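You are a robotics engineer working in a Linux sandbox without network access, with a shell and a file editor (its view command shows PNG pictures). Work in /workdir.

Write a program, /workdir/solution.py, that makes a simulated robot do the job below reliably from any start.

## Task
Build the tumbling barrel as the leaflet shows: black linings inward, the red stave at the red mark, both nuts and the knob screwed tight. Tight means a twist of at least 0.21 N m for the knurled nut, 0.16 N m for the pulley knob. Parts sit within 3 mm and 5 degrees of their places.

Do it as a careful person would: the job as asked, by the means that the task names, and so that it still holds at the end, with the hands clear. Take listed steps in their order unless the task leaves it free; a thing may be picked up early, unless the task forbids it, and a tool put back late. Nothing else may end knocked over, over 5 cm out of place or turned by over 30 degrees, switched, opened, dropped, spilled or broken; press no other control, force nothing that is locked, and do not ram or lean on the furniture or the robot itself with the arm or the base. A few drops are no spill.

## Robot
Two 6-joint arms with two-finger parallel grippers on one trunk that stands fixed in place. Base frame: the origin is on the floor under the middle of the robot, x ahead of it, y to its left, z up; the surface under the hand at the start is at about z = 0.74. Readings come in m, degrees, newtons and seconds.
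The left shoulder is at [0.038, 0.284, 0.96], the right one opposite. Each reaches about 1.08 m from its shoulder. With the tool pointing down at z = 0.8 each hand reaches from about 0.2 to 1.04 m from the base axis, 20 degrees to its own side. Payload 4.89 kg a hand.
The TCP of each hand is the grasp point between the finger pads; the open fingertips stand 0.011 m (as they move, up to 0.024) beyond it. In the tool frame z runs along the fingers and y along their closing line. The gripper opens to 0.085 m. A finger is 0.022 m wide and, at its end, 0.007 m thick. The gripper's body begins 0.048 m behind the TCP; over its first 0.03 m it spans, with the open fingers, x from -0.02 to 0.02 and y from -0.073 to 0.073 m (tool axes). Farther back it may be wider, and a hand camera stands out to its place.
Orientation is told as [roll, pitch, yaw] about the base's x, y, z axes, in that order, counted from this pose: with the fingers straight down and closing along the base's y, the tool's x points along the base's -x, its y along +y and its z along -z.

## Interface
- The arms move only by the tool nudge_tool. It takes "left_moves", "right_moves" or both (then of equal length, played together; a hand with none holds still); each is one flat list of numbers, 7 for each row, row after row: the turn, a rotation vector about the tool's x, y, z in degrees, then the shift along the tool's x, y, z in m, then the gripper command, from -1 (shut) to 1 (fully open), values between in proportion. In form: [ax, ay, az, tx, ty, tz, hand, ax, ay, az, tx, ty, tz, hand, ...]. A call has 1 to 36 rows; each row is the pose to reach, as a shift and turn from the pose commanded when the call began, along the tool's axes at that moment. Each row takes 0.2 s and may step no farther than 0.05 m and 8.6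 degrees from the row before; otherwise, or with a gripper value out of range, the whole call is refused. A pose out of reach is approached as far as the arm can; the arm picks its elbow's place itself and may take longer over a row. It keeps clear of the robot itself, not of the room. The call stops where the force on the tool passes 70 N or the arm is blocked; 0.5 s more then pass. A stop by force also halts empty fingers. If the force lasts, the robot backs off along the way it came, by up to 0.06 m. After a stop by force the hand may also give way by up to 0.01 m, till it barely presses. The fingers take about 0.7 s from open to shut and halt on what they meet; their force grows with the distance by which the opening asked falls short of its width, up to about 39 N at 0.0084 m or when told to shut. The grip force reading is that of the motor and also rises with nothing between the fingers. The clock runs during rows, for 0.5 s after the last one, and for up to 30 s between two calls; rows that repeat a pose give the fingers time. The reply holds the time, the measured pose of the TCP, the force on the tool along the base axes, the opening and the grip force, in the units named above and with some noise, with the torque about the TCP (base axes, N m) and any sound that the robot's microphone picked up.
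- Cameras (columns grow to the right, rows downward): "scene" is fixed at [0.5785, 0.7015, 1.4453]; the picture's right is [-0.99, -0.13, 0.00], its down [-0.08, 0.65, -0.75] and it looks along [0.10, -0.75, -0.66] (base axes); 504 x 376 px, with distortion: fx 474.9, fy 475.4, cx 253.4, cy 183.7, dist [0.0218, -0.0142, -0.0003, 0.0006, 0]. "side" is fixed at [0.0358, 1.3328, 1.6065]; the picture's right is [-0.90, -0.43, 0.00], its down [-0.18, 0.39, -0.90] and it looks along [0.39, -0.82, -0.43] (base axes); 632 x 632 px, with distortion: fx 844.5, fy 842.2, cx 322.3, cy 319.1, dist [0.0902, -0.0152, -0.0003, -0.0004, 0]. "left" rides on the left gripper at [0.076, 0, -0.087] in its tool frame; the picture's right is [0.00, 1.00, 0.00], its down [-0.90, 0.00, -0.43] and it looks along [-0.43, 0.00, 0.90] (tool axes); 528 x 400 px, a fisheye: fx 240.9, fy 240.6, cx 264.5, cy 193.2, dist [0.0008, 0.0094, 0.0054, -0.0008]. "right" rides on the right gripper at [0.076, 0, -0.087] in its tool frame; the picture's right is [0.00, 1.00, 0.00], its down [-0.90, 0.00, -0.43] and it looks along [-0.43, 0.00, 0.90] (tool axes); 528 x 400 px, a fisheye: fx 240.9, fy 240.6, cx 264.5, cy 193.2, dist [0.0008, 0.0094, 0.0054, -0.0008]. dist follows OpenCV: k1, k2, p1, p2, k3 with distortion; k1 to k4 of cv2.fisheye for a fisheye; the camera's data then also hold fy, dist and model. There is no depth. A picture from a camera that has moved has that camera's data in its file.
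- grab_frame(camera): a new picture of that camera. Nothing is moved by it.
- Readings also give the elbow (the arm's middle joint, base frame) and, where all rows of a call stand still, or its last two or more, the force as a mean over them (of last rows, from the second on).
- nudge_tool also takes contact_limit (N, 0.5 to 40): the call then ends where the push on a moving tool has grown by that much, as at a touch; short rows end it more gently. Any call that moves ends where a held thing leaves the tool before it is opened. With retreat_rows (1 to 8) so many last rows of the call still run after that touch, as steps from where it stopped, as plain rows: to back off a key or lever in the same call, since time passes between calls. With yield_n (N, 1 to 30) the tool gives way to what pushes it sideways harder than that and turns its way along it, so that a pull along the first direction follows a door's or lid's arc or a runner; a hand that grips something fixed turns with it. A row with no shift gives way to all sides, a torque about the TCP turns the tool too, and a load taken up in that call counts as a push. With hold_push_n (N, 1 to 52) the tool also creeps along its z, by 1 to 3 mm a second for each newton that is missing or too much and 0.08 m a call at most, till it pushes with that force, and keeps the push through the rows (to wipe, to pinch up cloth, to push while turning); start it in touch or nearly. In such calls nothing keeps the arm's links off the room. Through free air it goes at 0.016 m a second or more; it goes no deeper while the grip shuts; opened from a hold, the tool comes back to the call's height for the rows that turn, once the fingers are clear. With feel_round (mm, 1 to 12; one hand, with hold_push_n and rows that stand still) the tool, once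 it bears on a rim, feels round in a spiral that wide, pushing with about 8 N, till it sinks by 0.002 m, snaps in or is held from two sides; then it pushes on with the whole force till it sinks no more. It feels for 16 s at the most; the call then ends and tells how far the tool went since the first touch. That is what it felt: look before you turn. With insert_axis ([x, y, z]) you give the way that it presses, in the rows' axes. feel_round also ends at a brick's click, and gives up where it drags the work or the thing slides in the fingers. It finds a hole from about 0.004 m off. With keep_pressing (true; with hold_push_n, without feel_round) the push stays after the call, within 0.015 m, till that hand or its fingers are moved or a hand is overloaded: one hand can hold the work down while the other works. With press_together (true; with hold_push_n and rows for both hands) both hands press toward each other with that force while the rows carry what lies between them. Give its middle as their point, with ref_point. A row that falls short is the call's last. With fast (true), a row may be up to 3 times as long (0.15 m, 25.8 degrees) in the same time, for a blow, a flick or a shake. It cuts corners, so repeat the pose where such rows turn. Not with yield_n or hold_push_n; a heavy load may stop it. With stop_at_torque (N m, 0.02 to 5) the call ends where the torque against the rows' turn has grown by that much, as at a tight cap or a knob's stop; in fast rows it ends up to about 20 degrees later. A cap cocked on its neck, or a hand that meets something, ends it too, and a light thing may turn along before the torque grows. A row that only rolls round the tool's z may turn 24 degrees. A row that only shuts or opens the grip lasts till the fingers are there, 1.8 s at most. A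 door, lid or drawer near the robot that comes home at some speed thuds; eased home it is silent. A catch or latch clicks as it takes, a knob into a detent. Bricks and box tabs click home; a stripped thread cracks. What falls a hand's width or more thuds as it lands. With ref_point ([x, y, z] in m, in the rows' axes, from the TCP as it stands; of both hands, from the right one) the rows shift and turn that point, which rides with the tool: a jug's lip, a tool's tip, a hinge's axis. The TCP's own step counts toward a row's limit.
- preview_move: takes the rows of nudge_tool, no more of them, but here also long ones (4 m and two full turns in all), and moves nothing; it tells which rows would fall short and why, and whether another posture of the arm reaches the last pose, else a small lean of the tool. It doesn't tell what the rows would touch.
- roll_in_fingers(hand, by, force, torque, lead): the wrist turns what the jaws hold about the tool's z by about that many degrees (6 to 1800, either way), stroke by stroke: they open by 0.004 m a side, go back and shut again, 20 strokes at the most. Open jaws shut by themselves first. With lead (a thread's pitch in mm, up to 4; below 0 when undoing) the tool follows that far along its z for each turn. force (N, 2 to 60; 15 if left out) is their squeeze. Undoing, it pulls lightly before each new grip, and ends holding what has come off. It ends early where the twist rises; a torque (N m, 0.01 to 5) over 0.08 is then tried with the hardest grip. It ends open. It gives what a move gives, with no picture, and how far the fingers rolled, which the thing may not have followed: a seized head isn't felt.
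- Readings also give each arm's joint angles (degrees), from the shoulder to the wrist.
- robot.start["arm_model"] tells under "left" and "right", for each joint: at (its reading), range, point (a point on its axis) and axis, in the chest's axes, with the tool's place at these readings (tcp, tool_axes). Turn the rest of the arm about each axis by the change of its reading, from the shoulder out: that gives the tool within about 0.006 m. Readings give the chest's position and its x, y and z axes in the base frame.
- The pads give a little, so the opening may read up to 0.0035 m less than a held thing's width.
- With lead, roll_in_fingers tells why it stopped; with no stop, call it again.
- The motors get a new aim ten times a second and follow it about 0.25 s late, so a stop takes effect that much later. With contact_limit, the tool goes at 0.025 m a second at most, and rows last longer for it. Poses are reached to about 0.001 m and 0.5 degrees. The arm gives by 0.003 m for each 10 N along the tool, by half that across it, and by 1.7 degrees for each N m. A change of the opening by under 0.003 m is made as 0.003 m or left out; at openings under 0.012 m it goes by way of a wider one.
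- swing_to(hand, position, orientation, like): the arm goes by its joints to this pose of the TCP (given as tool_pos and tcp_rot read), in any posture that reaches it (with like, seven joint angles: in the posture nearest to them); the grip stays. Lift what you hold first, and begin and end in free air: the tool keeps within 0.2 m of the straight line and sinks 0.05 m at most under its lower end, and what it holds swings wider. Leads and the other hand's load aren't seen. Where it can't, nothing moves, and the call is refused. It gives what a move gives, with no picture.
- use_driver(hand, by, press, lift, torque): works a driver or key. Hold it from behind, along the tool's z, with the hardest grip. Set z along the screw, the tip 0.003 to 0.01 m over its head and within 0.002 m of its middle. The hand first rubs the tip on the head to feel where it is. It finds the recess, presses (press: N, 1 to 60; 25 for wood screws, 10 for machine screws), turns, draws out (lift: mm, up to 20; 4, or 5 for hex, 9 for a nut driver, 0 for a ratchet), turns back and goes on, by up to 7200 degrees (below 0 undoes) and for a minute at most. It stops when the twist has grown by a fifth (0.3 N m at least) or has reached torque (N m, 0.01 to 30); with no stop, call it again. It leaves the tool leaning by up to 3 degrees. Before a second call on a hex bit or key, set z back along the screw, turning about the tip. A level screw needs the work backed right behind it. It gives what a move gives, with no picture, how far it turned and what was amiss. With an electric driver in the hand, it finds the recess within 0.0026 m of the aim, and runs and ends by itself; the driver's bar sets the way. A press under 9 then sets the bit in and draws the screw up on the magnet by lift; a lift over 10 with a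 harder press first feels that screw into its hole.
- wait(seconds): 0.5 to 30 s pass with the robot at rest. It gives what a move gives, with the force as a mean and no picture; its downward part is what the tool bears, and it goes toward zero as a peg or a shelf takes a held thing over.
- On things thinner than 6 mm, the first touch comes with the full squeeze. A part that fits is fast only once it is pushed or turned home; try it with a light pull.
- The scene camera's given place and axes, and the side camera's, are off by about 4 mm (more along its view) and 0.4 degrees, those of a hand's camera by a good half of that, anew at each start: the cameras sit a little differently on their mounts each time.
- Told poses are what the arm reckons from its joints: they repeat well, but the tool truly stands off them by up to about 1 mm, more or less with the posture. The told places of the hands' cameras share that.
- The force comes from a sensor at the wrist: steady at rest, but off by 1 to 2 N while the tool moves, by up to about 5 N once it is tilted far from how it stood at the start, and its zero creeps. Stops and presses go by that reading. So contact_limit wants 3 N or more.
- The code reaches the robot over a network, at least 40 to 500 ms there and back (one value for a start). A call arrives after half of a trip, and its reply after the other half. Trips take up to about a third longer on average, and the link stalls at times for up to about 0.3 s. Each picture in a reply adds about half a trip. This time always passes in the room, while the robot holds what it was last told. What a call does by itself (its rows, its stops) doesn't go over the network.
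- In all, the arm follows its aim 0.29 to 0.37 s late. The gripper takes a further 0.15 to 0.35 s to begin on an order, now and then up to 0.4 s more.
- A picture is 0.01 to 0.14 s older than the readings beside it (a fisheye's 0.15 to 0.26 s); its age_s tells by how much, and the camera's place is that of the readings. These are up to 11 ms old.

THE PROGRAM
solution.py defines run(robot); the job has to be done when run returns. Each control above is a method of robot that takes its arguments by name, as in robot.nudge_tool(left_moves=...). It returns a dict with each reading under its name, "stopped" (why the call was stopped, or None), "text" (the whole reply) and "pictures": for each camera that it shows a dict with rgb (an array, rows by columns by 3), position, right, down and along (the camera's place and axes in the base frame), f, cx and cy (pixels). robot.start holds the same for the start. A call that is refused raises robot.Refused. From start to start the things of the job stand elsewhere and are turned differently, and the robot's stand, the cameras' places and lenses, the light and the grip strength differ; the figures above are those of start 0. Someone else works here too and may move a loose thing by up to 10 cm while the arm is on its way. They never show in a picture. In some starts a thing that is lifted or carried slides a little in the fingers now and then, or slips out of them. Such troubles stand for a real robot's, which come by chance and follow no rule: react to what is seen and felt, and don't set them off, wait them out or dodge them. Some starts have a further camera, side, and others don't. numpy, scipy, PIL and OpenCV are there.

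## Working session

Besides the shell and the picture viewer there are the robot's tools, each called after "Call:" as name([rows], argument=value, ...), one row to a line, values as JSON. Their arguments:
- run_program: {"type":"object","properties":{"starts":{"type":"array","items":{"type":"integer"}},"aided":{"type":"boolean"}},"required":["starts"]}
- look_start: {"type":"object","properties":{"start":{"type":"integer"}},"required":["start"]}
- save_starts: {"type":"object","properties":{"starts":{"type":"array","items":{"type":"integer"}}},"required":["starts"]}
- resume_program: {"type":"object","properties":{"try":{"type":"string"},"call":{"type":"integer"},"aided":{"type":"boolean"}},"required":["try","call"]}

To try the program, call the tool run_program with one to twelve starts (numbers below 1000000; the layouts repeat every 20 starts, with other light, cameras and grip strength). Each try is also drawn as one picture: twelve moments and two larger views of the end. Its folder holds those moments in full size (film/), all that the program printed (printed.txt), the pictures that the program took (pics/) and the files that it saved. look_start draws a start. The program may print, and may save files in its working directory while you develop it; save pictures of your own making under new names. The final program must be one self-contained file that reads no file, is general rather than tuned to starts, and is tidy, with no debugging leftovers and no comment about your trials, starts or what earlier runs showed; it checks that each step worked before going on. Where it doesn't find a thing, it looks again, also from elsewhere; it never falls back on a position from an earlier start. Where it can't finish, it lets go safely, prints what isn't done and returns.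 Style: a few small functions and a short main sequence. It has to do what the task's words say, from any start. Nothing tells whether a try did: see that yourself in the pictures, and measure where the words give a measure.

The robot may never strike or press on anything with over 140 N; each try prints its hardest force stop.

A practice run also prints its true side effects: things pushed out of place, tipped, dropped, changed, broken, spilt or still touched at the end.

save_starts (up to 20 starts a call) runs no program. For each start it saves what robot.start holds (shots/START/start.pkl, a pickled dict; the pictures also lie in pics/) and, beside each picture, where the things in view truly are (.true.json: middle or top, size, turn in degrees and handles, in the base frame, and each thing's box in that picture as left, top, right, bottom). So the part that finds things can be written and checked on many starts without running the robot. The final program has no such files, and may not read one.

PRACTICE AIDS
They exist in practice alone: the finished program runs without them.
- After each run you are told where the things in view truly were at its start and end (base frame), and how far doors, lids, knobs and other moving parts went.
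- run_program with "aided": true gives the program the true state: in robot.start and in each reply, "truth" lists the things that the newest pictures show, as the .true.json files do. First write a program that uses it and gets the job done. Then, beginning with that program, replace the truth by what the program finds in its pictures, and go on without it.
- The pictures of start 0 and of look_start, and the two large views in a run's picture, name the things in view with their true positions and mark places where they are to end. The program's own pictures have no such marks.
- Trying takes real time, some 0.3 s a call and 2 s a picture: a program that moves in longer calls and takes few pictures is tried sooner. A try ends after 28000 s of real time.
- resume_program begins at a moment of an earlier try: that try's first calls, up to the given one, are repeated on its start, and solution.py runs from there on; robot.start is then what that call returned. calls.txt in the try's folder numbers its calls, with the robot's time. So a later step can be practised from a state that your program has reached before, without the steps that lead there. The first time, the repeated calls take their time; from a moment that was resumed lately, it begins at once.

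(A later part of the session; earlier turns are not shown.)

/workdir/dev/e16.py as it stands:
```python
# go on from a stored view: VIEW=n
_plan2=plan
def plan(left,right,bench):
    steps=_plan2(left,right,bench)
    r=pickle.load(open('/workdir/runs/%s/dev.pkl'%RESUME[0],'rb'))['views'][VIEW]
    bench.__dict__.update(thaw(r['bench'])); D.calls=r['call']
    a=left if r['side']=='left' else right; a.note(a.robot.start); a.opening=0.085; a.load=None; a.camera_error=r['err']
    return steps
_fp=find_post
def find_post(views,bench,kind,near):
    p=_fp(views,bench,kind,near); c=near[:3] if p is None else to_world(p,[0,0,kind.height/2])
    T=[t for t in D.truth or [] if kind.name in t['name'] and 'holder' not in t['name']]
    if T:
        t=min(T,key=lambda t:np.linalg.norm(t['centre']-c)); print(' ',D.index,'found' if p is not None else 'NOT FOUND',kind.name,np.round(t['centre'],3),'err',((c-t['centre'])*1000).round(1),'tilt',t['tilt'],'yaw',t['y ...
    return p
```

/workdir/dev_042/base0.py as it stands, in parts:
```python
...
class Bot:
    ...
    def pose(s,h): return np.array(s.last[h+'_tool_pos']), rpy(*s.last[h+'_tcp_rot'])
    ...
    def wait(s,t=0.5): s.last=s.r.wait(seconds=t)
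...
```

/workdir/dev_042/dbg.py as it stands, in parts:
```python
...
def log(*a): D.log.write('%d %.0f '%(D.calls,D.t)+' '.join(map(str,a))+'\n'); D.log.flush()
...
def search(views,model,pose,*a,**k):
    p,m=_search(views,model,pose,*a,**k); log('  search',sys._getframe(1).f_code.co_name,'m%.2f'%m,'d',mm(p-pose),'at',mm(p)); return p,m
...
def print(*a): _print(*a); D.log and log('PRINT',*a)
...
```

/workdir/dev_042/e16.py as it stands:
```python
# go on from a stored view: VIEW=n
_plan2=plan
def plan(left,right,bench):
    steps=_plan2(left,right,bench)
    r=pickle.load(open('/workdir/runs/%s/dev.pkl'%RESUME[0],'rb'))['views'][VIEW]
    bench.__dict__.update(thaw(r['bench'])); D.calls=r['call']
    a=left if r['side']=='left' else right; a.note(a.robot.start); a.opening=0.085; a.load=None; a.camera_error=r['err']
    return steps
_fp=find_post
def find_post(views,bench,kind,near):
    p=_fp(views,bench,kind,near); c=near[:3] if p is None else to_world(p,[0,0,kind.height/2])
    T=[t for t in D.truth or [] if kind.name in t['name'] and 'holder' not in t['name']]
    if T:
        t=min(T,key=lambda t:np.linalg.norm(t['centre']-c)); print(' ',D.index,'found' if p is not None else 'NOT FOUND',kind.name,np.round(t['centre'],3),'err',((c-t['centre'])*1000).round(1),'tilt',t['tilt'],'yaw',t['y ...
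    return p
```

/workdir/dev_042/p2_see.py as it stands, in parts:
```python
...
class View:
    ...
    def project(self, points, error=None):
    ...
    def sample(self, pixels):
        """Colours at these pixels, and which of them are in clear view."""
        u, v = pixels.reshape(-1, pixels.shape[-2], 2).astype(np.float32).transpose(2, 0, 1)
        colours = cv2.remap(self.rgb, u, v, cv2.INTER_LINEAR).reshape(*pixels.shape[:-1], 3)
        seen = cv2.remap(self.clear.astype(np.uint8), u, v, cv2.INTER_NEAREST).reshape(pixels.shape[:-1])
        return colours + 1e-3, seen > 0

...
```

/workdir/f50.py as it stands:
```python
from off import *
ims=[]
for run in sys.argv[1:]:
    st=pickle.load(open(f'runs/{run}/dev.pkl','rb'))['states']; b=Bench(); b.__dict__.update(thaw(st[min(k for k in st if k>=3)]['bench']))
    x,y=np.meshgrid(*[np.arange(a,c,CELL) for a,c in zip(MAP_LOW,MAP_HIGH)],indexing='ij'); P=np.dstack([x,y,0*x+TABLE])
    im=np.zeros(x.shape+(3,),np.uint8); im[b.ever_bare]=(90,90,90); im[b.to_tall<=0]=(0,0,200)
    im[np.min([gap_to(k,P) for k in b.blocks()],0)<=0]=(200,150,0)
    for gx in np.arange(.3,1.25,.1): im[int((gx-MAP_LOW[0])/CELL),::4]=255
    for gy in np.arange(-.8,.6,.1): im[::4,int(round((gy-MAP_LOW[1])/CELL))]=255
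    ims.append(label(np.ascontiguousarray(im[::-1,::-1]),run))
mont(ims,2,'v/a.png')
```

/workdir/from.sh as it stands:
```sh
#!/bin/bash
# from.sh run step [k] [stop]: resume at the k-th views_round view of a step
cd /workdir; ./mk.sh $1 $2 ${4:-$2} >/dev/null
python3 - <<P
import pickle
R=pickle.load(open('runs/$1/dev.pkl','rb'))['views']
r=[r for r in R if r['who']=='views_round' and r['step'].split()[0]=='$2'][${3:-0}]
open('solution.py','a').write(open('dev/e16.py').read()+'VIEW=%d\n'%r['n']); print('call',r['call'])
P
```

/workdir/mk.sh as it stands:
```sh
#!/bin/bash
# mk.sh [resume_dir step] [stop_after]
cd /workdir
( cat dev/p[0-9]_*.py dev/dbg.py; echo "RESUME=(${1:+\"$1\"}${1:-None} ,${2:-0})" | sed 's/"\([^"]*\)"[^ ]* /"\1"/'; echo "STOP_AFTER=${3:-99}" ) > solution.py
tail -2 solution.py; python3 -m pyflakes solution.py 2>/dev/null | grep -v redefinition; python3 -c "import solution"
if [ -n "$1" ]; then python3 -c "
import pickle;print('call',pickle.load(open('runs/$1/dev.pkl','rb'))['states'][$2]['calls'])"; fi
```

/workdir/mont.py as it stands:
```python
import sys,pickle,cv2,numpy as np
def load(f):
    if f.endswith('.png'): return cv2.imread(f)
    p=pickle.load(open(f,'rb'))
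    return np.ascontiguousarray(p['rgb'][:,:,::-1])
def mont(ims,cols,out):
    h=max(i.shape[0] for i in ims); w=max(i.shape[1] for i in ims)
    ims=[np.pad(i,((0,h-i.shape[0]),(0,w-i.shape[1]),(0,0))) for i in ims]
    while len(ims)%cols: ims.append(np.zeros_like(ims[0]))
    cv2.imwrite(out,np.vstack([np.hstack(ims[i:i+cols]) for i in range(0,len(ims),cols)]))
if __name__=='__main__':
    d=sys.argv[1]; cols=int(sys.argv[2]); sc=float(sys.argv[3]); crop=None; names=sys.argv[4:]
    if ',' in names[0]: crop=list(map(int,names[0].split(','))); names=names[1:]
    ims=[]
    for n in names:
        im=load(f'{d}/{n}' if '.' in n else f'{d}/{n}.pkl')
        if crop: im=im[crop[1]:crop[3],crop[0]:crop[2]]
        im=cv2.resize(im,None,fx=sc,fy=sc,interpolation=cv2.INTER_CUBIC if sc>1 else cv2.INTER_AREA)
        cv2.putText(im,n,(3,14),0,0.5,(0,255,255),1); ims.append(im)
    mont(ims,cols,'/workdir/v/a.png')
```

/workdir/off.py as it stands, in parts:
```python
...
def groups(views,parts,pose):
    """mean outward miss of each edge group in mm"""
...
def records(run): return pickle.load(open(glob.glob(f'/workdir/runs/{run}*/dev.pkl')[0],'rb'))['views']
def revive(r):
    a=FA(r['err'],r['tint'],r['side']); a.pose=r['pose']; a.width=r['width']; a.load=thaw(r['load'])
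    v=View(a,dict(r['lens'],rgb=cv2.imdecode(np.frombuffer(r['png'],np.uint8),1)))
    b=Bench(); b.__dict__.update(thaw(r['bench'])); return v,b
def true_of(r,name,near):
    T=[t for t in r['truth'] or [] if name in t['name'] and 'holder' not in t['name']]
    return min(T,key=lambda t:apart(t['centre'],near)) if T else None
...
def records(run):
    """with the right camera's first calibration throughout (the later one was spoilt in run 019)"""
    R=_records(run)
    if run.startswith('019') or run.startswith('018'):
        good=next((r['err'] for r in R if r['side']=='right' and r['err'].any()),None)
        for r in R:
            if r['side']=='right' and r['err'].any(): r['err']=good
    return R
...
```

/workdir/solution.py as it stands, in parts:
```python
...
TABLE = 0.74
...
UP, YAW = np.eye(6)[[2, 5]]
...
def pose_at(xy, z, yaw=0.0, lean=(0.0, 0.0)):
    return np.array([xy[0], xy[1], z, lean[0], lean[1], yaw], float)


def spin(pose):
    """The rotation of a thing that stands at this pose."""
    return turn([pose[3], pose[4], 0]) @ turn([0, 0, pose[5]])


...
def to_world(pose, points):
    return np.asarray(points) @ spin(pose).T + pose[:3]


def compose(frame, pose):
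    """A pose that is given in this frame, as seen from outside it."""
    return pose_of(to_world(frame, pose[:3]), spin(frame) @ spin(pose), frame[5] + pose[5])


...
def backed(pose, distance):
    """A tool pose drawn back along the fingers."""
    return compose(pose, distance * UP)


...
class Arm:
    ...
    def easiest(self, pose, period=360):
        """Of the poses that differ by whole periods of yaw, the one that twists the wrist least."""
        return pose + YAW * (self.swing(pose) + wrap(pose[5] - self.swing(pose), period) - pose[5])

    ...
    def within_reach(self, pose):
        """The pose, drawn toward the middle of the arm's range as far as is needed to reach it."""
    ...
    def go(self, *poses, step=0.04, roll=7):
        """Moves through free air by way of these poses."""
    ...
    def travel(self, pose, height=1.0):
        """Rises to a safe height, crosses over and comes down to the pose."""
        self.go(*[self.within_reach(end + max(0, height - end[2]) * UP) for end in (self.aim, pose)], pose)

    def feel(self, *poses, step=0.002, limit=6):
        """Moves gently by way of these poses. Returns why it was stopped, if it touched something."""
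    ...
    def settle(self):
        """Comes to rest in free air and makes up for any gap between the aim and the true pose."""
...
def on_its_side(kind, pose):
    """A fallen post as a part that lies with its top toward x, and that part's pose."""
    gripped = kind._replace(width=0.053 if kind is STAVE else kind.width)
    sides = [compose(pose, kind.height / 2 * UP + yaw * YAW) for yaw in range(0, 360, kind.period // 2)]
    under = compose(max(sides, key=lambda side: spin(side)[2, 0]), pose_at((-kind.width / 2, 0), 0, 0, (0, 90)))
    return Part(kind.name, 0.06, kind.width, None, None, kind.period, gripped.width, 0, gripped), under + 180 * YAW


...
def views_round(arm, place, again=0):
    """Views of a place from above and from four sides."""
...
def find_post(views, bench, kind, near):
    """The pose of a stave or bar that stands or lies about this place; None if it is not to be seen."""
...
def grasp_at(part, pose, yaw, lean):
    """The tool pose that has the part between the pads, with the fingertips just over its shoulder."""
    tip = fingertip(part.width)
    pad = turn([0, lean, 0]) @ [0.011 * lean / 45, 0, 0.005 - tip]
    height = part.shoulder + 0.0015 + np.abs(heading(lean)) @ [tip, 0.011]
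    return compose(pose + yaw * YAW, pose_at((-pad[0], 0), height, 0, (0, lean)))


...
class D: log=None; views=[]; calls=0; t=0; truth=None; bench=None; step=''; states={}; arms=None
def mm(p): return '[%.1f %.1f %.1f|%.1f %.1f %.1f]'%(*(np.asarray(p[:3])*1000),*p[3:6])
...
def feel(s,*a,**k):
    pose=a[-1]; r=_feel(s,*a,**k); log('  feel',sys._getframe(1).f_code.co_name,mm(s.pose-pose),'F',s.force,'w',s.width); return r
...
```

```bash
cd /workdir && cat > f51.py <<'E'
import glob,re
for f in sorted(glob.glob('runs/*/log.txt')):
    L=[re.sub(r'\s+',' ',l) for l in open(f)]
    step=''
    for i,l in enumerate(L):
        if 'STEP' in l: step=l.split('STEP')[1]
        if 'pick_fallen -> None' in l and ('stave' in step or 'bar' in step):
            prev=[x for x in L[:i] if 'find_post ->' in x][-1:]
            grip=[x for x in L[:i] if ' grip ' in x][-1].split()[3]
            nxt=[x for x in L[i:] if 'find_post ->' in x][:1]
            fe=[x for x in L[i:i+12] if 'feel set_aside' in x or 'TROUBLE' in x][:1]
            print(f.split('/')[1],l.split()[0],step.strip(),'|',prev[0].split('->')[1] if prev else '','g',grip,'|',fe[0].split('set_aside')[-1] if fe else '','|',nxt[0].split('->')[1] if nxt else '')
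E
python3 f51.py | cut -c1-230; cat > f52.py <<'E'
import glob,re,numpy as np
A=[]
for f in sorted(glob.glob('runs/030*/log.txt')+glob.glob('runs/042*/log.txt')):
    step=0
    for l in open(f):
        if 'STEP' in l: step=int(l.split('STEP')[1].split()[0])
        m=re.search(r'fit barrel_has_moved m([\d.]+) d \[(\S+) (\S+) \S+\|\S+ \S+ (\S+)\]',l)
        if m: A.append((step,*map(float,m.groups()),f.split('/')[1]))
for a in A:
    if a[1]<0.45 or np.hypot(a[2],a[3])>1.3 or abs(a[4])>1.5: print(a)
print(len(A))
E
python3 f52.py
```

```text
029_start11 198 5 a stave |  [495.5 132.2 751.5|-9.4 85.3 23.4]  g 0.0553 |  [0.6 -0.7 8.1|0.0 0.0 0.2] F [0.4 0.8 0.5] w 0.0553  |  [837.3 276.7 740.0|0.0 0.0 59.9] 
029_start11 348 6 a stave |  [487.9 -93.1 745.1|60.7 65.1 -43.3]  g 0.0553 |  [0.5 -0.5 5.0|0.2 0.1 0.1] F [1.3 1.3 1.3] w 0.0553  |  [823.5 254.8 740.0|0.0 0.0 75.1] 
029_start14 144 3 a lifter bar |  [639.8 396.2 746.1|42.5 79.2 152.6]  g 0.012 |  [0.4 -0.4 6.1|-0.1 -0.2 0.2] F [0.1 0.3 0.2] w 0.012  |  [654.0 383.5 747.1|78.6 -44.9 151.5] 
029_start14 180 3 a lifter bar |  [654.0 383.5 747.1|78.6 -44.9 151.5]  g 0.012 |  [0.4 -0.3 6.0|0.2 -0.0 -0.1] F [ 0. -1.3 2.6] w 0.012  |  [628.3 341.7 740.0|0.0 0.0 -0.9] 
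029_start14 314 5 a stave |  [700.6 216.4 745.2|82.1 -36.7 -113.5]  g 0.0552 |  [1.0 0.0 7.6|-0.0 -0.1 -0.0] F [ 0.4 -1.6 2.1] w 0.0552  |  [628.3 173.6 740.0|0.0 0.0 -15.8] 
029_start14 414 6 a stave |  [635.4 -166.0 777.6|-80.1 44.7 59.3]  g 0.0552 |  [0.5 -0.2 7.4|-0.1 0.2 -0.1] F [ 0.2 -1.6 2.4] w 0.0552  |  [634.1 165.3 751.2|48.6 68.9 -18.6] 
029_start14 445 6 a stave |  [634.1 165.3 751.2|48.6 68.9 -18.6]  g 0.0552 |  [-0.3 -0.5 7.3|0.2 -0.3 0.2] F [ 0.5 -0.8 1.9] w 0.0552  |  [628.6 169.8 740.0|0.0 0.0 -16.2] 
036_start15 147 3 a lifter bar |  [732.8 397.9 746.5|-76.6 47.4 -27.2]  g 0.0119 |  [0.2 0.1 6.3|-0.2 -0.3 -0.2] F [-1.1 0.5 0.1] w 0.0119  |  [883.3 374.6 740.0|0.0 0.0 1.9] 
036_start3 118 3 a lifter bar |  [569.4 98.7 746.0|-13.6 88.9 98.8]  g 0.012 |  [-0.5 -0.4 6.3|-0.0 -0.0 0.1] F [ 1.3 -0.1 0.8] w 0.012  |  [572.1 383.6 740.0|0.0 0.0 -163.7] 
037_start10 188 3 a lifter bar |  [626.1 105.3 746.4|61.5 -66.0 -46.1]  g 0.012 |  [-0.2 -0.5 5.7|0.1 0.1 0.1] F [ 3.2 0.3 -1. ] w 0.012  |  [897.8 411.3 740.0|0.0 0.0 -120.5] 
040_start15 379 5 a stave |  [575.4 154.7 745.1|89.4 2.2 -88.4]  g 0.0553 |  [0.4 0.5 5.5|0.2 -0.1 0.2] F [-1.1 0.3 -0.2] w 0.0553  |  [886.7 369.0 740.0|0.0 0.0 89.9] 
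042_start29 384 11 a stave |  [532.5 -111.6 746.7|18.8 -87.6 8.4]  g 0.0512 |  [0.3 0.3 2.9|-0.0 -0.1 0.1] F [-0.2 2.5 1.6] w 0.048  |  [544.1 -199.3 746.2|-63.8 -64.1 134.6] 
042_start29 542 11 a stave |  [494.5 -110.3 745.0|59.8 66.1 317.8]  g 0.0553 |  [-0.4 0.7 5.2|0.1 0.0 -0.1] F [-0.1 2.7 2.6] w 0.0553  |  [450.4 -85.1 746.7|68.1 55.4 -227.1] 
042_start29 612 11 a stave |  [450.0 -85.2 747.0|68.8 56.1 -226.4]  g 0.0504 |  the stave has slipped out of the fingers  | 
(8, 0.7, -0.2, 0.1, -1.7, '030_start20')
(16, 0.77, 0.1, 2.3, -0.8, '030_start20')
(24, 0.65, -1.2, 0.7, -0.1, '030_start20')
(15, 0.42, 1.1, 0.5, 0.3, '030_start21')
(16, 0.72, 0.1, 0.8, -3.3, '030_start21')
(20, 0.61, -0.7, -1.3, 0.1, '030_start21')
(18, 0.72, -1.3, 0.6, 0.1, '030_start23')
(20, 0.78, -1.4, 0.5, -0.5, '030_start23')
(16, 0.73, 0.7, 2.2, -0.3, '030_start24')
(15, 0.67, 1.0, 1.2, -0.3, '042_start26')
(16, 0.65, 1.6, 0.4, -0.8, '042_start26')
(11, 0.51, -0.2, -1.8, -0.5, '042_start29')
(12, 0.51, 0.4, 0.3, -1.7, '042_start30')
(8, 0.68, -0.5, -0.7, -1.8, '042_start31')
(16, 0.74, 0.8, 1.8, 0.5, '042_start31')
(12, 0.77, -0.6, -0.6, -1.8, '042_start33')
(15, 0.79, 1.5, 0.3, 0.2, '042_start33')
(17, 0.8, -0.9, -1.1, 0.3, '042_start34')
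(20, 0.67, -1.5, 0.3, -0.3, '042_start34')
(17, 0.78, -0.8, -1.1, 0.9, '042_start35')
(19, 0.66, -1.4, -0.5, -0.1, '042_start35')
(16, 0.73, 0.7, 1.3, 0.4, '042_start36')
(19, 0.57, -1.7, -3.1, -1.2, '042_start37')
413
```

```bash
cd /workdir && cat > dev/e17.py <<'E'
# truth of the held post at several moments
def tell(arm,what,name='stave'):
    arm.robot.grab_frame(camera=arm.side)
    T=[t for t in D.truth or [] if name in t['name'] and 'holder' not in t['name']]
    if not T: return print(what,'unseen')
    t=min(T,key=lambda t:np.linalg.norm(t['centre']-arm.pose[:3]))
    s=''
    if arm.load is not None:
        at=compose(arm.pose,arm.load[1]); s='off %s meant lean %s'%((((t['centre']-to_world(at,[0,0,.06]))@spin(at))*1000).round(1),at[3:5].round(1))
    print('  ',what,'t %.0f'%D.t,np.round(t['centre'],4),'tilt',t['tilt'],'yaw',t.get('yaw'),'w',arm.width,s)
_let_go=let_go
def let_go(arm,spread=0.014):
    if sys._getframe(1).f_code.co_name not in('set_aside',): return _let_go(arm,spread)
    tell(arm,'down'); arm.grip(arm.width+spread); tell(arm,'open'); arm.load=None
    arm.go(arm.within_reach(backed(arm.aim,0.05))); tell(arm,'back')
_carry2=carry
def carry(arm,bench,goal):
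    tell(arm,'lifted'); _carry2(arm,bench,goal); tell(arm,'carried')
E
./from.sh 042_start29 11 25 11; cat dev/e17.py >> solution.py
```

```text
call 519
```

Call:
resume_program(try="042_start29", call=519, aided=true)

```text
start 29: the program ran to its end; ended at 1323 s after 78 calls; force stops 0; side effects: none; picture: runs/043_start29/film.png
truly, at the start (base frame, m): barrel foot middle [0.715, -0.054, 0.824], turned -79.0 degrees; barrel stave middle [0.566, 0.2, 0.806], turned 101.0 degrees; barrel stave middle [0.615, 0.21, 0.806], turned 101.0 degrees; barrel stave middle [0.664, 0.219, 0.806], turned 101.0 degrees; barrel stave middle [0.713, 0.229, 0.806], turned 101.0 degrees; red hatch stave middle [0.581, 0.121, 0.806], turned 101.0 degrees; barrel stave middle [0.63, 0.131, 0.806], turned 101.0 degrees; barrel stave middle [0.679, 0.141, 0.806], turned 101.0 degrees; barrel stave middle [0.728, 0.15, 0.806], turned 101.0 degrees; lifter bar middle [0.588, 0.27, 0.8], turned -79.0 degrees; lifter bar middle [0.666, 0.286, 0.8], turned -79.0 degrees; barrel top plate middle [0.728, -0.308, 0.776], turned -171.0 degrees; nylon spacer middle [0.554, -0.309, 0.744], turned -122.0 degrees; nylon spacer middle [0.493, -0.443, 0.744], turned -144.0 degrees; belt pulley middle [0.836, -0.536, 0.748], turned 161.0 degrees; knurled nut middle [0.55, -0.367, 0.746], turned -73.0 degrees
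truly, at the end (base frame, m): barrel foot middle [0.696, -0.041, 0.824], turned -79.0 degrees; barrel stave middle [0.566, 0.2, 0.806], turned 101.0 degrees; barrel stave middle [0.708, 0.021, 0.812], turned -12.0 degrees; barrel stave middle [0.749, -0.006, 0.812], turned -56.0 degrees; barrel stave middle [0.661, 0.012, 0.812], turned -147.0 degrees; red hatch stave middle [0.644, -0.076, 0.812], turned 123.0 degrees; barrel stave middle [0.732, -0.093, 0.812], turned -146.0 degrees; barrel stave middle [0.683, -0.102, 0.812], turned 169.0 degrees; barrel stave middle [0.758, -0.053, 0.812], turned -102.0 degrees; lifter bar middle [0.691, -0.012, 0.806], turned -79.0 degrees; lifter bar middle [0.702, -0.071, 0.806], turned -79.0 degrees; barrel top plate middle [0.728, -0.308, 0.776], turned -171.0 degrees; nylon spacer middle [0.554, -0.309, 0.744], turned -122.0 degrees; nylon spacer middle [0.493, -0.443, 0.744], turned -144.0 degrees; belt pulley middle [0.836, -0.536, 0.748], turned 161.0 degrees; knurled nut middle [0.55, -0.367, 0.746], turned -73.0 degrees
  11 found stave [ 0.54  -0.151  0.745] err [-0.7  0.5  1. ] tilt 90 yaw -132.0
   lifted t 1205 [ 0.54  -0.151  0.77 ] tilt 90 yaw -132.0 w 0.0553 off [0.8 0.1 1.2] meant lean [59.7 66.3]
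   carried t 1213 [ 0.526 -0.178  0.826] tilt 179 yaw -134.0 w 0.0553 off [ 0.7 -1.1  1.2] meant lean [ 0.2 -0.1]
   down t 1222 [ 0.526 -0.179  0.8  ] tilt 179 yaw -134.0 w 0.0553 off [ 0.6 -0.7  1.2] meant lean [-0.1 -0.1]
   open t 1224 [ 0.526 -0.178  0.8  ] tilt 180 yaw -134.0 w 0.0699 off [-0.1  0.1  1.1] meant lean [-0.1 -0.1]
   back t 1226 [ 0.526 -0.178  0.8  ] tilt 180 yaw -134.0 w 0.0699 
  11 found stave [ 0.526 -0.178  0.8  ] err [-0.4  0.7  0. ] tilt 180 yaw -134.0
dev stop
calls 597 t 1323.1 views 13
```

```bash
cd /workdir && cat > dev/e18.py <<'E'
def retake_post(arm,bench,seat):
    kind=bench.stray; near=bench.last_held
    pose=find_post(views_round(arm,near,0),bench,kind,near); print(mm(pose))
    for lean,h in ((0,.0003),(0,.002),(45,.0003),(45,-.001),(30,0),(45,.002)):
        T=[t for t in D.truth if 'stave' in t['name'] and 'holder' not in t['name']]
        part,under=on_its_side(kind,pose)
        t=min(T,key=lambda t:np.linalg.norm(t['centre']-under[:3]))
        under=pose_at(t['centre'],TABLE,under[5])
        part=part._replace(shoulder=h-.0015)
        arm.opening=.066
        grasp=arm.easiest(grasp_at(part,compose(under,pose_at((.015,0),0)),0,lean))
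        arm.travel(backed(grasp,.04),.85); arm.settle(); arm.feel(grasp,step=.005,limit=8); arm.settle()
        w=arm.grip(0); print('lean',lean,'h',h,'w',w,'F',arm.force,mm(arm.pose-grasp))
        arm.go(grasp+.006*UP); ws=[]
        for i in range(6): r=arm.robot.wait(seconds=3); ws.append(r['left_grip_width'])
        print('   ',ws); tell(arm,'held')
        arm.feel(grasp,limit=4); arm.grip(.07); arm.go(grasp+.06*UP); tell(arm,'left')
    raise KeyboardInterrupt
E
./from.sh 042_start29 11 5 11; cat dev/e17.py dev/e18.py >> solution.py
```

```text
call 366
```

Call:
resume_program(try="042_start29", call=366, aided=true)

```text
start 29: the program ran to its end; ended at 1096 s after 118 calls; force stops 0; side effects: none; picture: runs/044_start29/film.png
truly, at the start (base frame, m): barrel foot middle [0.715, -0.054, 0.824], turned -79.0 degrees; barrel stave middle [0.566, 0.2, 0.806], turned 101.0 degrees; barrel stave middle [0.615, 0.21, 0.806], turned 101.0 degrees; barrel stave middle [0.664, 0.219, 0.806], turned 101.0 degrees; barrel stave middle [0.713, 0.229, 0.806], turned 101.0 degrees; red hatch stave middle [0.581, 0.121, 0.806], turned 101.0 degrees; barrel stave middle [0.63, 0.131, 0.806], turned 101.0 degrees; barrel stave middle [0.679, 0.141, 0.806], turned 101.0 degrees; barrel stave middle [0.728, 0.15, 0.806], turned 101.0 degrees; lifter bar middle [0.588, 0.27, 0.8], turned -79.0 degrees; lifter bar middle [0.666, 0.286, 0.8], turned -79.0 degrees; barrel top plate middle [0.728, -0.308, 0.776], turned -171.0 degrees; nylon spacer middle [0.554, -0.309, 0.744], turned -122.0 degrees; nylon spacer middle [0.493, -0.443, 0.744], turned -144.0 degrees; belt pulley middle [0.836, -0.536, 0.748], turned 161.0 degrees; knurled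 nut middle [0.55, -0.367, 0.746], turned -73.0 degrees
truly, at the end (base frame, m): barrel foot middle [0.696, -0.041, 0.824], turned -79.0 degrees; barrel stave middle [0.566, 0.2, 0.806], turned 101.0 degrees; barrel stave middle [0.708, 0.021, 0.812], turned -12.0 degrees; barrel stave middle [0.749, -0.006, 0.812], turned -56.0 degrees; barrel stave middle [0.475, -0.124, 0.745], turned 102.0 degrees; red hatch stave middle [0.644, -0.076, 0.812], turned 123.0 degrees; barrel stave middle [0.732, -0.093, 0.812], turned -146.0 degrees; barrel stave middle [0.683, -0.102, 0.812], turned 169.0 degrees; barrel stave middle [0.758, -0.053, 0.812], turned -102.0 degrees; lifter bar middle [0.691, -0.012, 0.806], turned -79.0 degrees; lifter bar middle [0.702, -0.071, 0.806], turned -79.0 degrees; barrel top plate middle [0.728, -0.308, 0.776], turned -171.0 degrees; nylon spacer middle [0.554, -0.309, 0.744], turned -122.0 degrees; nylon spacer middle [0.493, -0.443, 0.744], turned -144.0 degrees; belt pulley middle [0.836, -0.536, 0.748], turned 161.0 degrees; knurled nut middle [0.55, -0.367, 0.746], turned -73.0 degrees
  11 found stave [ 0.474 -0.124  0.745] err [0.2 0.9 8. ] tilt 90 yaw 102.0
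[532.8 -110.6 750.2|18.3 -85.4 0.7]
lean 0 h 0.0003 w 0.0536 F [-0.8  1.2  1.5] [-0.0 -0.0 0.2|0.1 0.1 -0.0]
    [0.0532, 0.0532, 0.0532, 0.0532, 0.0532, 0.0532]
   held t 881 [ 0.474 -0.124  0.75 ] tilt 90 yaw 102.0 w 0.0532 
   left t 887 [ 0.474 -0.124  0.745] tilt 90 yaw 102.0 w 0.0699 
lean 0 h 0.002 w 0.0524 F [-1.   1.3  1. ] [-0.1 -0.2 -0.0|0.1 0.1 -0.0]
    [0.0524, 0.0524, 0.0524, 0.0524, 0.0524, 0.0524]
   held t 923 [ 0.474 -0.124  0.751] tilt 90 yaw 102.0 w 0.0524 
   left t 929 [ 0.474 -0.124  0.745] tilt 90 yaw 102.0 w 0.0705 
lean 45 h 0.0003 w 0.0536 F [-0.6  1.4  2.2] [-0.5 0.2 -0.0|-0.3 -0.1 -0.3]
    [0.0536, 0.0536, 0.0536, 0.0536, 0.0536, 0.0536]
   held t 965 [ 0.474 -0.124  0.751] tilt 90 yaw 102.0 w 0.0536 
   left t 971 [ 0.474 -0.124  0.745] tilt 90 yaw 102.0 w 0.0705 
lean 45 h -0.001 w 0.054 F [-0.1  2.4  4.9] [-0.6 0.3 1.1|-0.1 -0.1 -0.3]
    [0.054, 0.054, 0.0536, 0.0536, 0.0536, 0.0536]
   held t 1007 [ 0.474 -0.124  0.749] tilt 90 yaw 102.0 w 0.054 
   left t 1012 [ 0.474 -0.124  0.745] tilt 90 yaw 102.0 w 0.0705 
lean 30 h 0 w 0.0536 F [-0.2  1.   1.8] [-0.6 0.7 0.4|-0.1 0.1 -0.1]
    [0.0536, 0.0536, 0.0536, 0.0536, 0.0536, 0.0536]
   held t 1048 [ 0.475 -0.124  0.75 ] tilt 89 yaw 102.0 w 0.0536 
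   left t 1054 [ 0.475 -0.124  0.745] tilt 90 yaw 102.0 w 0.0705 
lean 45 h 0.002 w 0.0524 F [0.  1.3 2.2] [-0.6 -0.2 -0.2|0.0 0.0 0.1]
    [0.0524, 0.0524, 0.0524, 0.0524, 0.0524, 0.0524]
   held t 1089 [ 0.475 -0.124  0.751] tilt 90 yaw 102.0 w 0.0524 
   left t 1095 [ 0.475 -0.124  0.745] tilt 90 yaw 102.0 w 0.0699 
dev stop
calls 484 t 1095.0 views 5
```

```bash
cd /workdir && python3 f50.py 042_start29 042_start26 042_start27 042_start28; cat off.py; grep -l find_post f*.py
```

```text
"""offline access to saved views"""
import pickle,glob,sys,os,numpy as np,cv2
from mont import mont
np.set_printoptions(suppress=True,precision=4,linewidth=170)
src=''.join(open(f).read() for f in sorted(glob.glob('/workdir/dev/p[0-9]_*.py')))
exec(compile(src,'sol','exec'),globals())
class FA:
    def __init__(s,err=None,tint=None,side='left'): s.camera_error=np.zeros(6) if err is None else np.array(err,float); s.tint=tint; s.side=side
def start_view(i,side,arm=None):
    s=pickle.load(open(f'/workdir/shots/{i}/start.pkl','rb')); a=arm or FA(side=side)
    a.pose=pose_at(s[side+'_tool_pos'],s[side+'_tool_pos'][2]); a.width=0.085
    return View(a,s['pictures'][side])
def load_view(f,arm=None):
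    p=pickle.load(open(f if f.endswith('.pkl') else f+'.pkl','rb'))
    if 'pictures' in p:
        p=list(p['pictures'].values())[0]; C=np.stack([p['right'],p['down'],p['along']],1); R=C@CAMERA_AXES.T; p['tool']=(p['position']-R@CAMERA_PLACE,R)
    if arm is None: arm=FA(p['err'],p['tint'],p['side'])
    arm.pose=p['pose'] if 'pose' in p else pose_of(p['tool'][0],p['tool'][1]@TOOL_DOWN)
    arm.width=p.get('width',p.get('reading',{}).get(arm.side+'_grip_width',0.085))
    return View(arm,p)
def overlay(v,model,pose,sc=4,pad=12,size=None,dots=True):
    im=np.ascontiguousarray(v.lens['rgb'][:,:,::-1]).copy(); im[~v.clear]=im[~v.clear]*0.8+(40,0,40)
    rows,px,ac,ct=find_edges(v,model,pose,1.5,v.arm.camera_error)
    uv=v.project(to_world(pose,model[:,:3]))
    lo=np.clip(uv.min(0)-pad,0,[520,390]).astype(int); hi=np.clip(uv.max(0)+pad,10,[528,400]).astype(int)
    if size: sc=size/max(hi-lo)
    im=cv2.resize(im[lo[1]:hi[1],lo[0]:hi[0]],None,fx=sc,fy=sc,interpolation=cv2.INTER_CUBIC)
    if dots:
      for r,q,a,c in zip(rows,px,ac,ct):
        ok=abs((uv[r]-q)@a)<0.7 and c>0.012
        cv2.circle(im,tuple(((uv[r]-lo+0.5)*sc*8).astype(int)),10,(0,255,0) if ok else (0,0,255),-1,cv2.LINE_AA,3)
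    return im
def groups(views,parts,pose):
    """mean outward miss of each edge group in mm"""
    out=[]
    for m in parts:
        d=[];cs=[]
        for v in views:
            rows,px,ac,ct=find_edges(v,m,pose,2,v.arm.camera_error)
            P=to_world(pose,m[rows,:3]); n=np.cross(m[rows,3:6],[0,0,1])@spin(pose).T
            k=np.sum((v.project(P+1e-3*n)-v.project(P))*ac,1)
            d+=list((np.sum((px-v.project(P))*ac,1)/k)[ct>0.012]); cs+=list(ct)
        out.append('%.2f±%.2f(c%.2f)'%(np.median(d),np.median(np.abs(d-np.median(d))),np.median(cs)) if d else '-')
    return ' '.join(out)
def back(v,px,z):
    r=least_squares(lambda p:v.project(np.array([p[0],p[1],z]))-px,v.camera()[0][:2]+0.01); return r.x
KINDS={k.name:k for k in (FOOT,PLATE,RACK,SPACER,NUT,PULLEY,KNOB,STAVE,BAR)}
def thaw(x):
    if isinstance(x,tuple) and len(x)==2 and isinstance(x[0],str) and x[0]=='KIND': return KINDS[x[1]]
    if isinstance(x,(list,tuple)): return type(x)(thaw(y) for y in x)
    if isinstance(x,dict): return {k:thaw(v) for k,v in x.items()}
    return x
def records(run): return pickle.load(open(glob.glob(f'/workdir/runs/{run}*/dev.pkl')[0],'rb'))['views']
def revive(r):
    a=FA(r['err'],r['tint'],r['side']); a.pose=r['pose']; a.width=r['width']; a.load=thaw(r['load'])
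    v=View(a,dict(r['lens'],rgb=cv2.imdecode(np.frombuffer(r['png'],np.uint8),1)))
    b=Bench(); b.__dict__.update(thaw(r['bench'])); return v,b
def true_of(r,name,near):
    T=[t for t in r['truth'] or [] if name in t['name'] and 'holder' not in t['name']]
    return min(T,key=lambda t:apart(t['centre'],near)) if T else None
def label(im,s): cv2.putText(im,str(s),(3,14),0,0.5,(0,255,255),1); return im
def mm(p): return '[%.1f %.1f %.1f|%.1f %.1f %.1f]'%(*(np.asarray(p[:3])*1000),*p[3:6])
_records=records
def records(run):
    """with the right camera's first calibration throughout (the later one was spoilt in run 019)"""
    R=_records(run)
    if run.startswith('019') or run.startswith('018'):
        good=next((r['err'] for r in R if r['side']=='right' and r['err'].any()),None)
        for r in R:
            if r['side']=='right' and r['err'].any(): r['err']=good
    return R
def truth_off(r,v):
    kind,held=v.arm.load
    hh={'top plate':.072,'knob':.02}.get(kind.name,kind.height)
    c=to_world(compose(v.pose,held),[0,0,hh/2]); t=true_of(r,{'pulley':'belt'}.get(kind.name,kind.name),c)
    off=((t['centre']-c)@spin(v.pose))*1000 if t else np.full(3,np.nan)
    if np.abs(off).max()>10: off[:]=np.nan
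    return off
RUNS=sorted(os.path.basename(os.path.dirname(f)) for f in glob.glob('/workdir/runs/*/dev.pkl') if os.path.basename(os.path.dirname(f))>='018')
f36.py
f51.py
```

View /workdir/v/a.png

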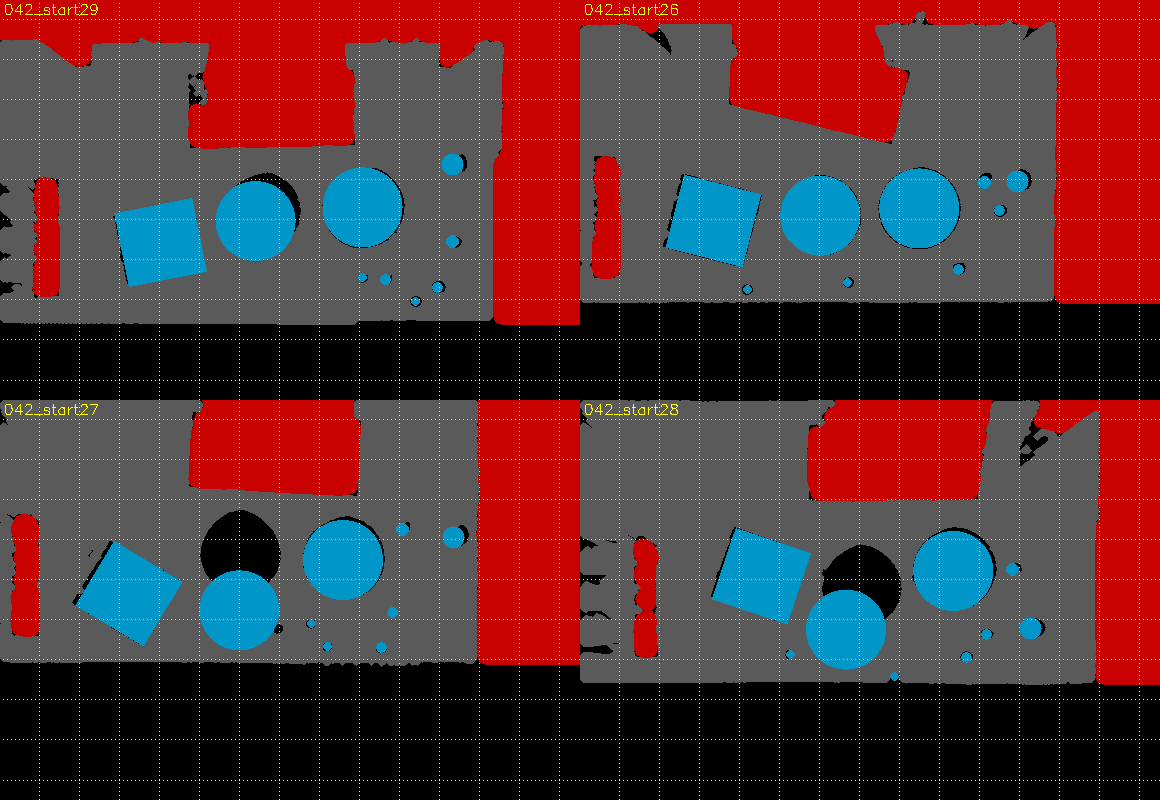

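```bash
cd /workdir && cat f36.py; cat ed.py; python3 -c "
import pickle
s=pickle.load(open('shots/0/start.pkl','rb')); print(s['arm_model']['left']['range'])"; nproc
```

```text
from off import *
import time
_fit=fit; FITS=[]
import off
def fit2(*a,**k):
    r=_fit(*a,**k); FITS.append(r); return r
off.fit=fit2
def sets(runs):
    for run in runs:
        R=[r for r in records(run) if r['who']=='views_round']
        for i in range(0,len(R)-4,5): yield run,R[i:i+5]
def draw(v,kind,pose,size=300):
    im=np.ascontiguousarray(v.lens['rgb'][:,:,::-1]).copy(); uv=v.project(to_world(pose,kind.corners)); c=uv.mean(0); h=max(np.ptp(uv,axis=0).max()*.7,40)
    sc=size/2/h; M=np.array([[sc,0,size/2-sc*c[0]],[0,sc,size/2-sc*c[1]]]); im=cv2.warpAffine(im,M,(size,size),flags=cv2.INTER_CUBIC)
    for j,p in enumerate(uv): cv2.circle(im,tuple((p*sc+M[:,2]).astype(int)),2,(0,255,0) if kind.corners[j,2]<0.05 else (255,0,255),-1)
    return im
if __name__=='__main__':
    ims=[]
    for run,S in sets(sys.argv[1:]):
        V=[revive(r)[0] for r in S]; b=revive(S[0])[1]; kind,near=b.stray,b.last_held
        t=time.time(); b.__dict__.update({k:v for k,v in pickle.load(open(f'runs/{run}/dev.pkl','rb'))['states'][3]['bench'].items() if k=='to_tall'}); FITS.clear(); P=find_post(V,b,kind,near); F=sorted(FITS,key=lambda f:-f[1]) or [(near,0)]; pose,s=F[0]; pose=pose if P is None else P; c=to_world(pose,[0,0,kind.height/2])
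        T=[x for r in S for x in r['truth'] or [] if kind.name in x['name'] and 'holder' not in x['name']]; T=min(T,key=lambda x:np.linalg.norm(x['centre']-c))
        print(run,S[0]['n'],kind.name,'score %.2f'%s,'err',((c-T['centre'])*1000).round(1),'tilt %.1f'%np.linalg.norm(pose[3:5]),T['tilt'],'up %.2f'%spin(pose)[2,0],'%.0fs'%(time.time()-t),len(F),['%.2f@%d'%(m,1000*apart(to_world(p,[0,0,kind.height/2]),c)) for p,m in F[1:4]])
        ims+=[label(draw(V[j],kind,pose,200),run[4:]+' %d'%S[j]['n']) for j in (2,)]
    mont(ims,8,'v/a.png')
def sub(f,old,new):
    f='/workdir/dev/'+{'1':'p1_core','2':'p2_see','3':'p3_models','4':'p4_find','5':'p5_hand','6':'p6_steps','d':'dbg'}[str(f)]+'.py'
    s=open(f).read(); assert s.count(old)==1,(f,old,s.count(old)); open(f,'w').write(s.replace(old,new))
def cut(f,a,b,new):
    f='/workdir/dev/'+{'1':'p1_core','2':'p2_see','3':'p3_models','4':'p4_find','5':'p5_hand','6':'p6_steps','d':'dbg'}[str(f)]+'.py'
    s=open(f).read(); i=s.index(a); j=s.index(b,i) if b else len(s); open(f,'w').write(s[:i]+new+s[j:])
[[-170.0, 170.0], [-95.0, 112.0], [0.0, 0.0], [2.0, 164.0], [-66.0, 273.0], [-170.0, 170.0], [-175.0, 175.0]]
2
```

```bash
cd /workdir && cat > f53.py <<'E'
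from off import *
R=records('044_start29'); ims=[]
t=true_of(R[2],'stave',(0.474,-0.124)); print(t)
for r in R[:5]:
    v,b=revive(r); u=pose_at(t['centre'],TABLE+0.01,t['yaw']+90)
    P=np.insert(np.mgrid[-70:70:.25,-40:40:.25].transpose(1,2,0)/1000,2,0,-1)
    c,_=v.sample(v.project(to_world(u,P))); im=np.uint8(np.clip(c[...,::-1]**.7*200,0,255)).copy()
    for x in (-60,-50,-40,40,50,60): im[(x+70)*4,::6]=(0,255,0)
    for y in (-27,-23,-20,20,23,27): im[::6,(y+40)*4]=(0,255,0)
    ims.append(im)
mont(ims,5,'v/a.png')
E
python3 f53.py
```

```text
{'name': 'barrel stave', 'centre': [0.474, -0.124, 0.745], 'size': [0.055, 0.01, 0.12], 'yaw': 102.0, 'tilt': 90, 'foot_top_z': [0.74, 0.75]}
```

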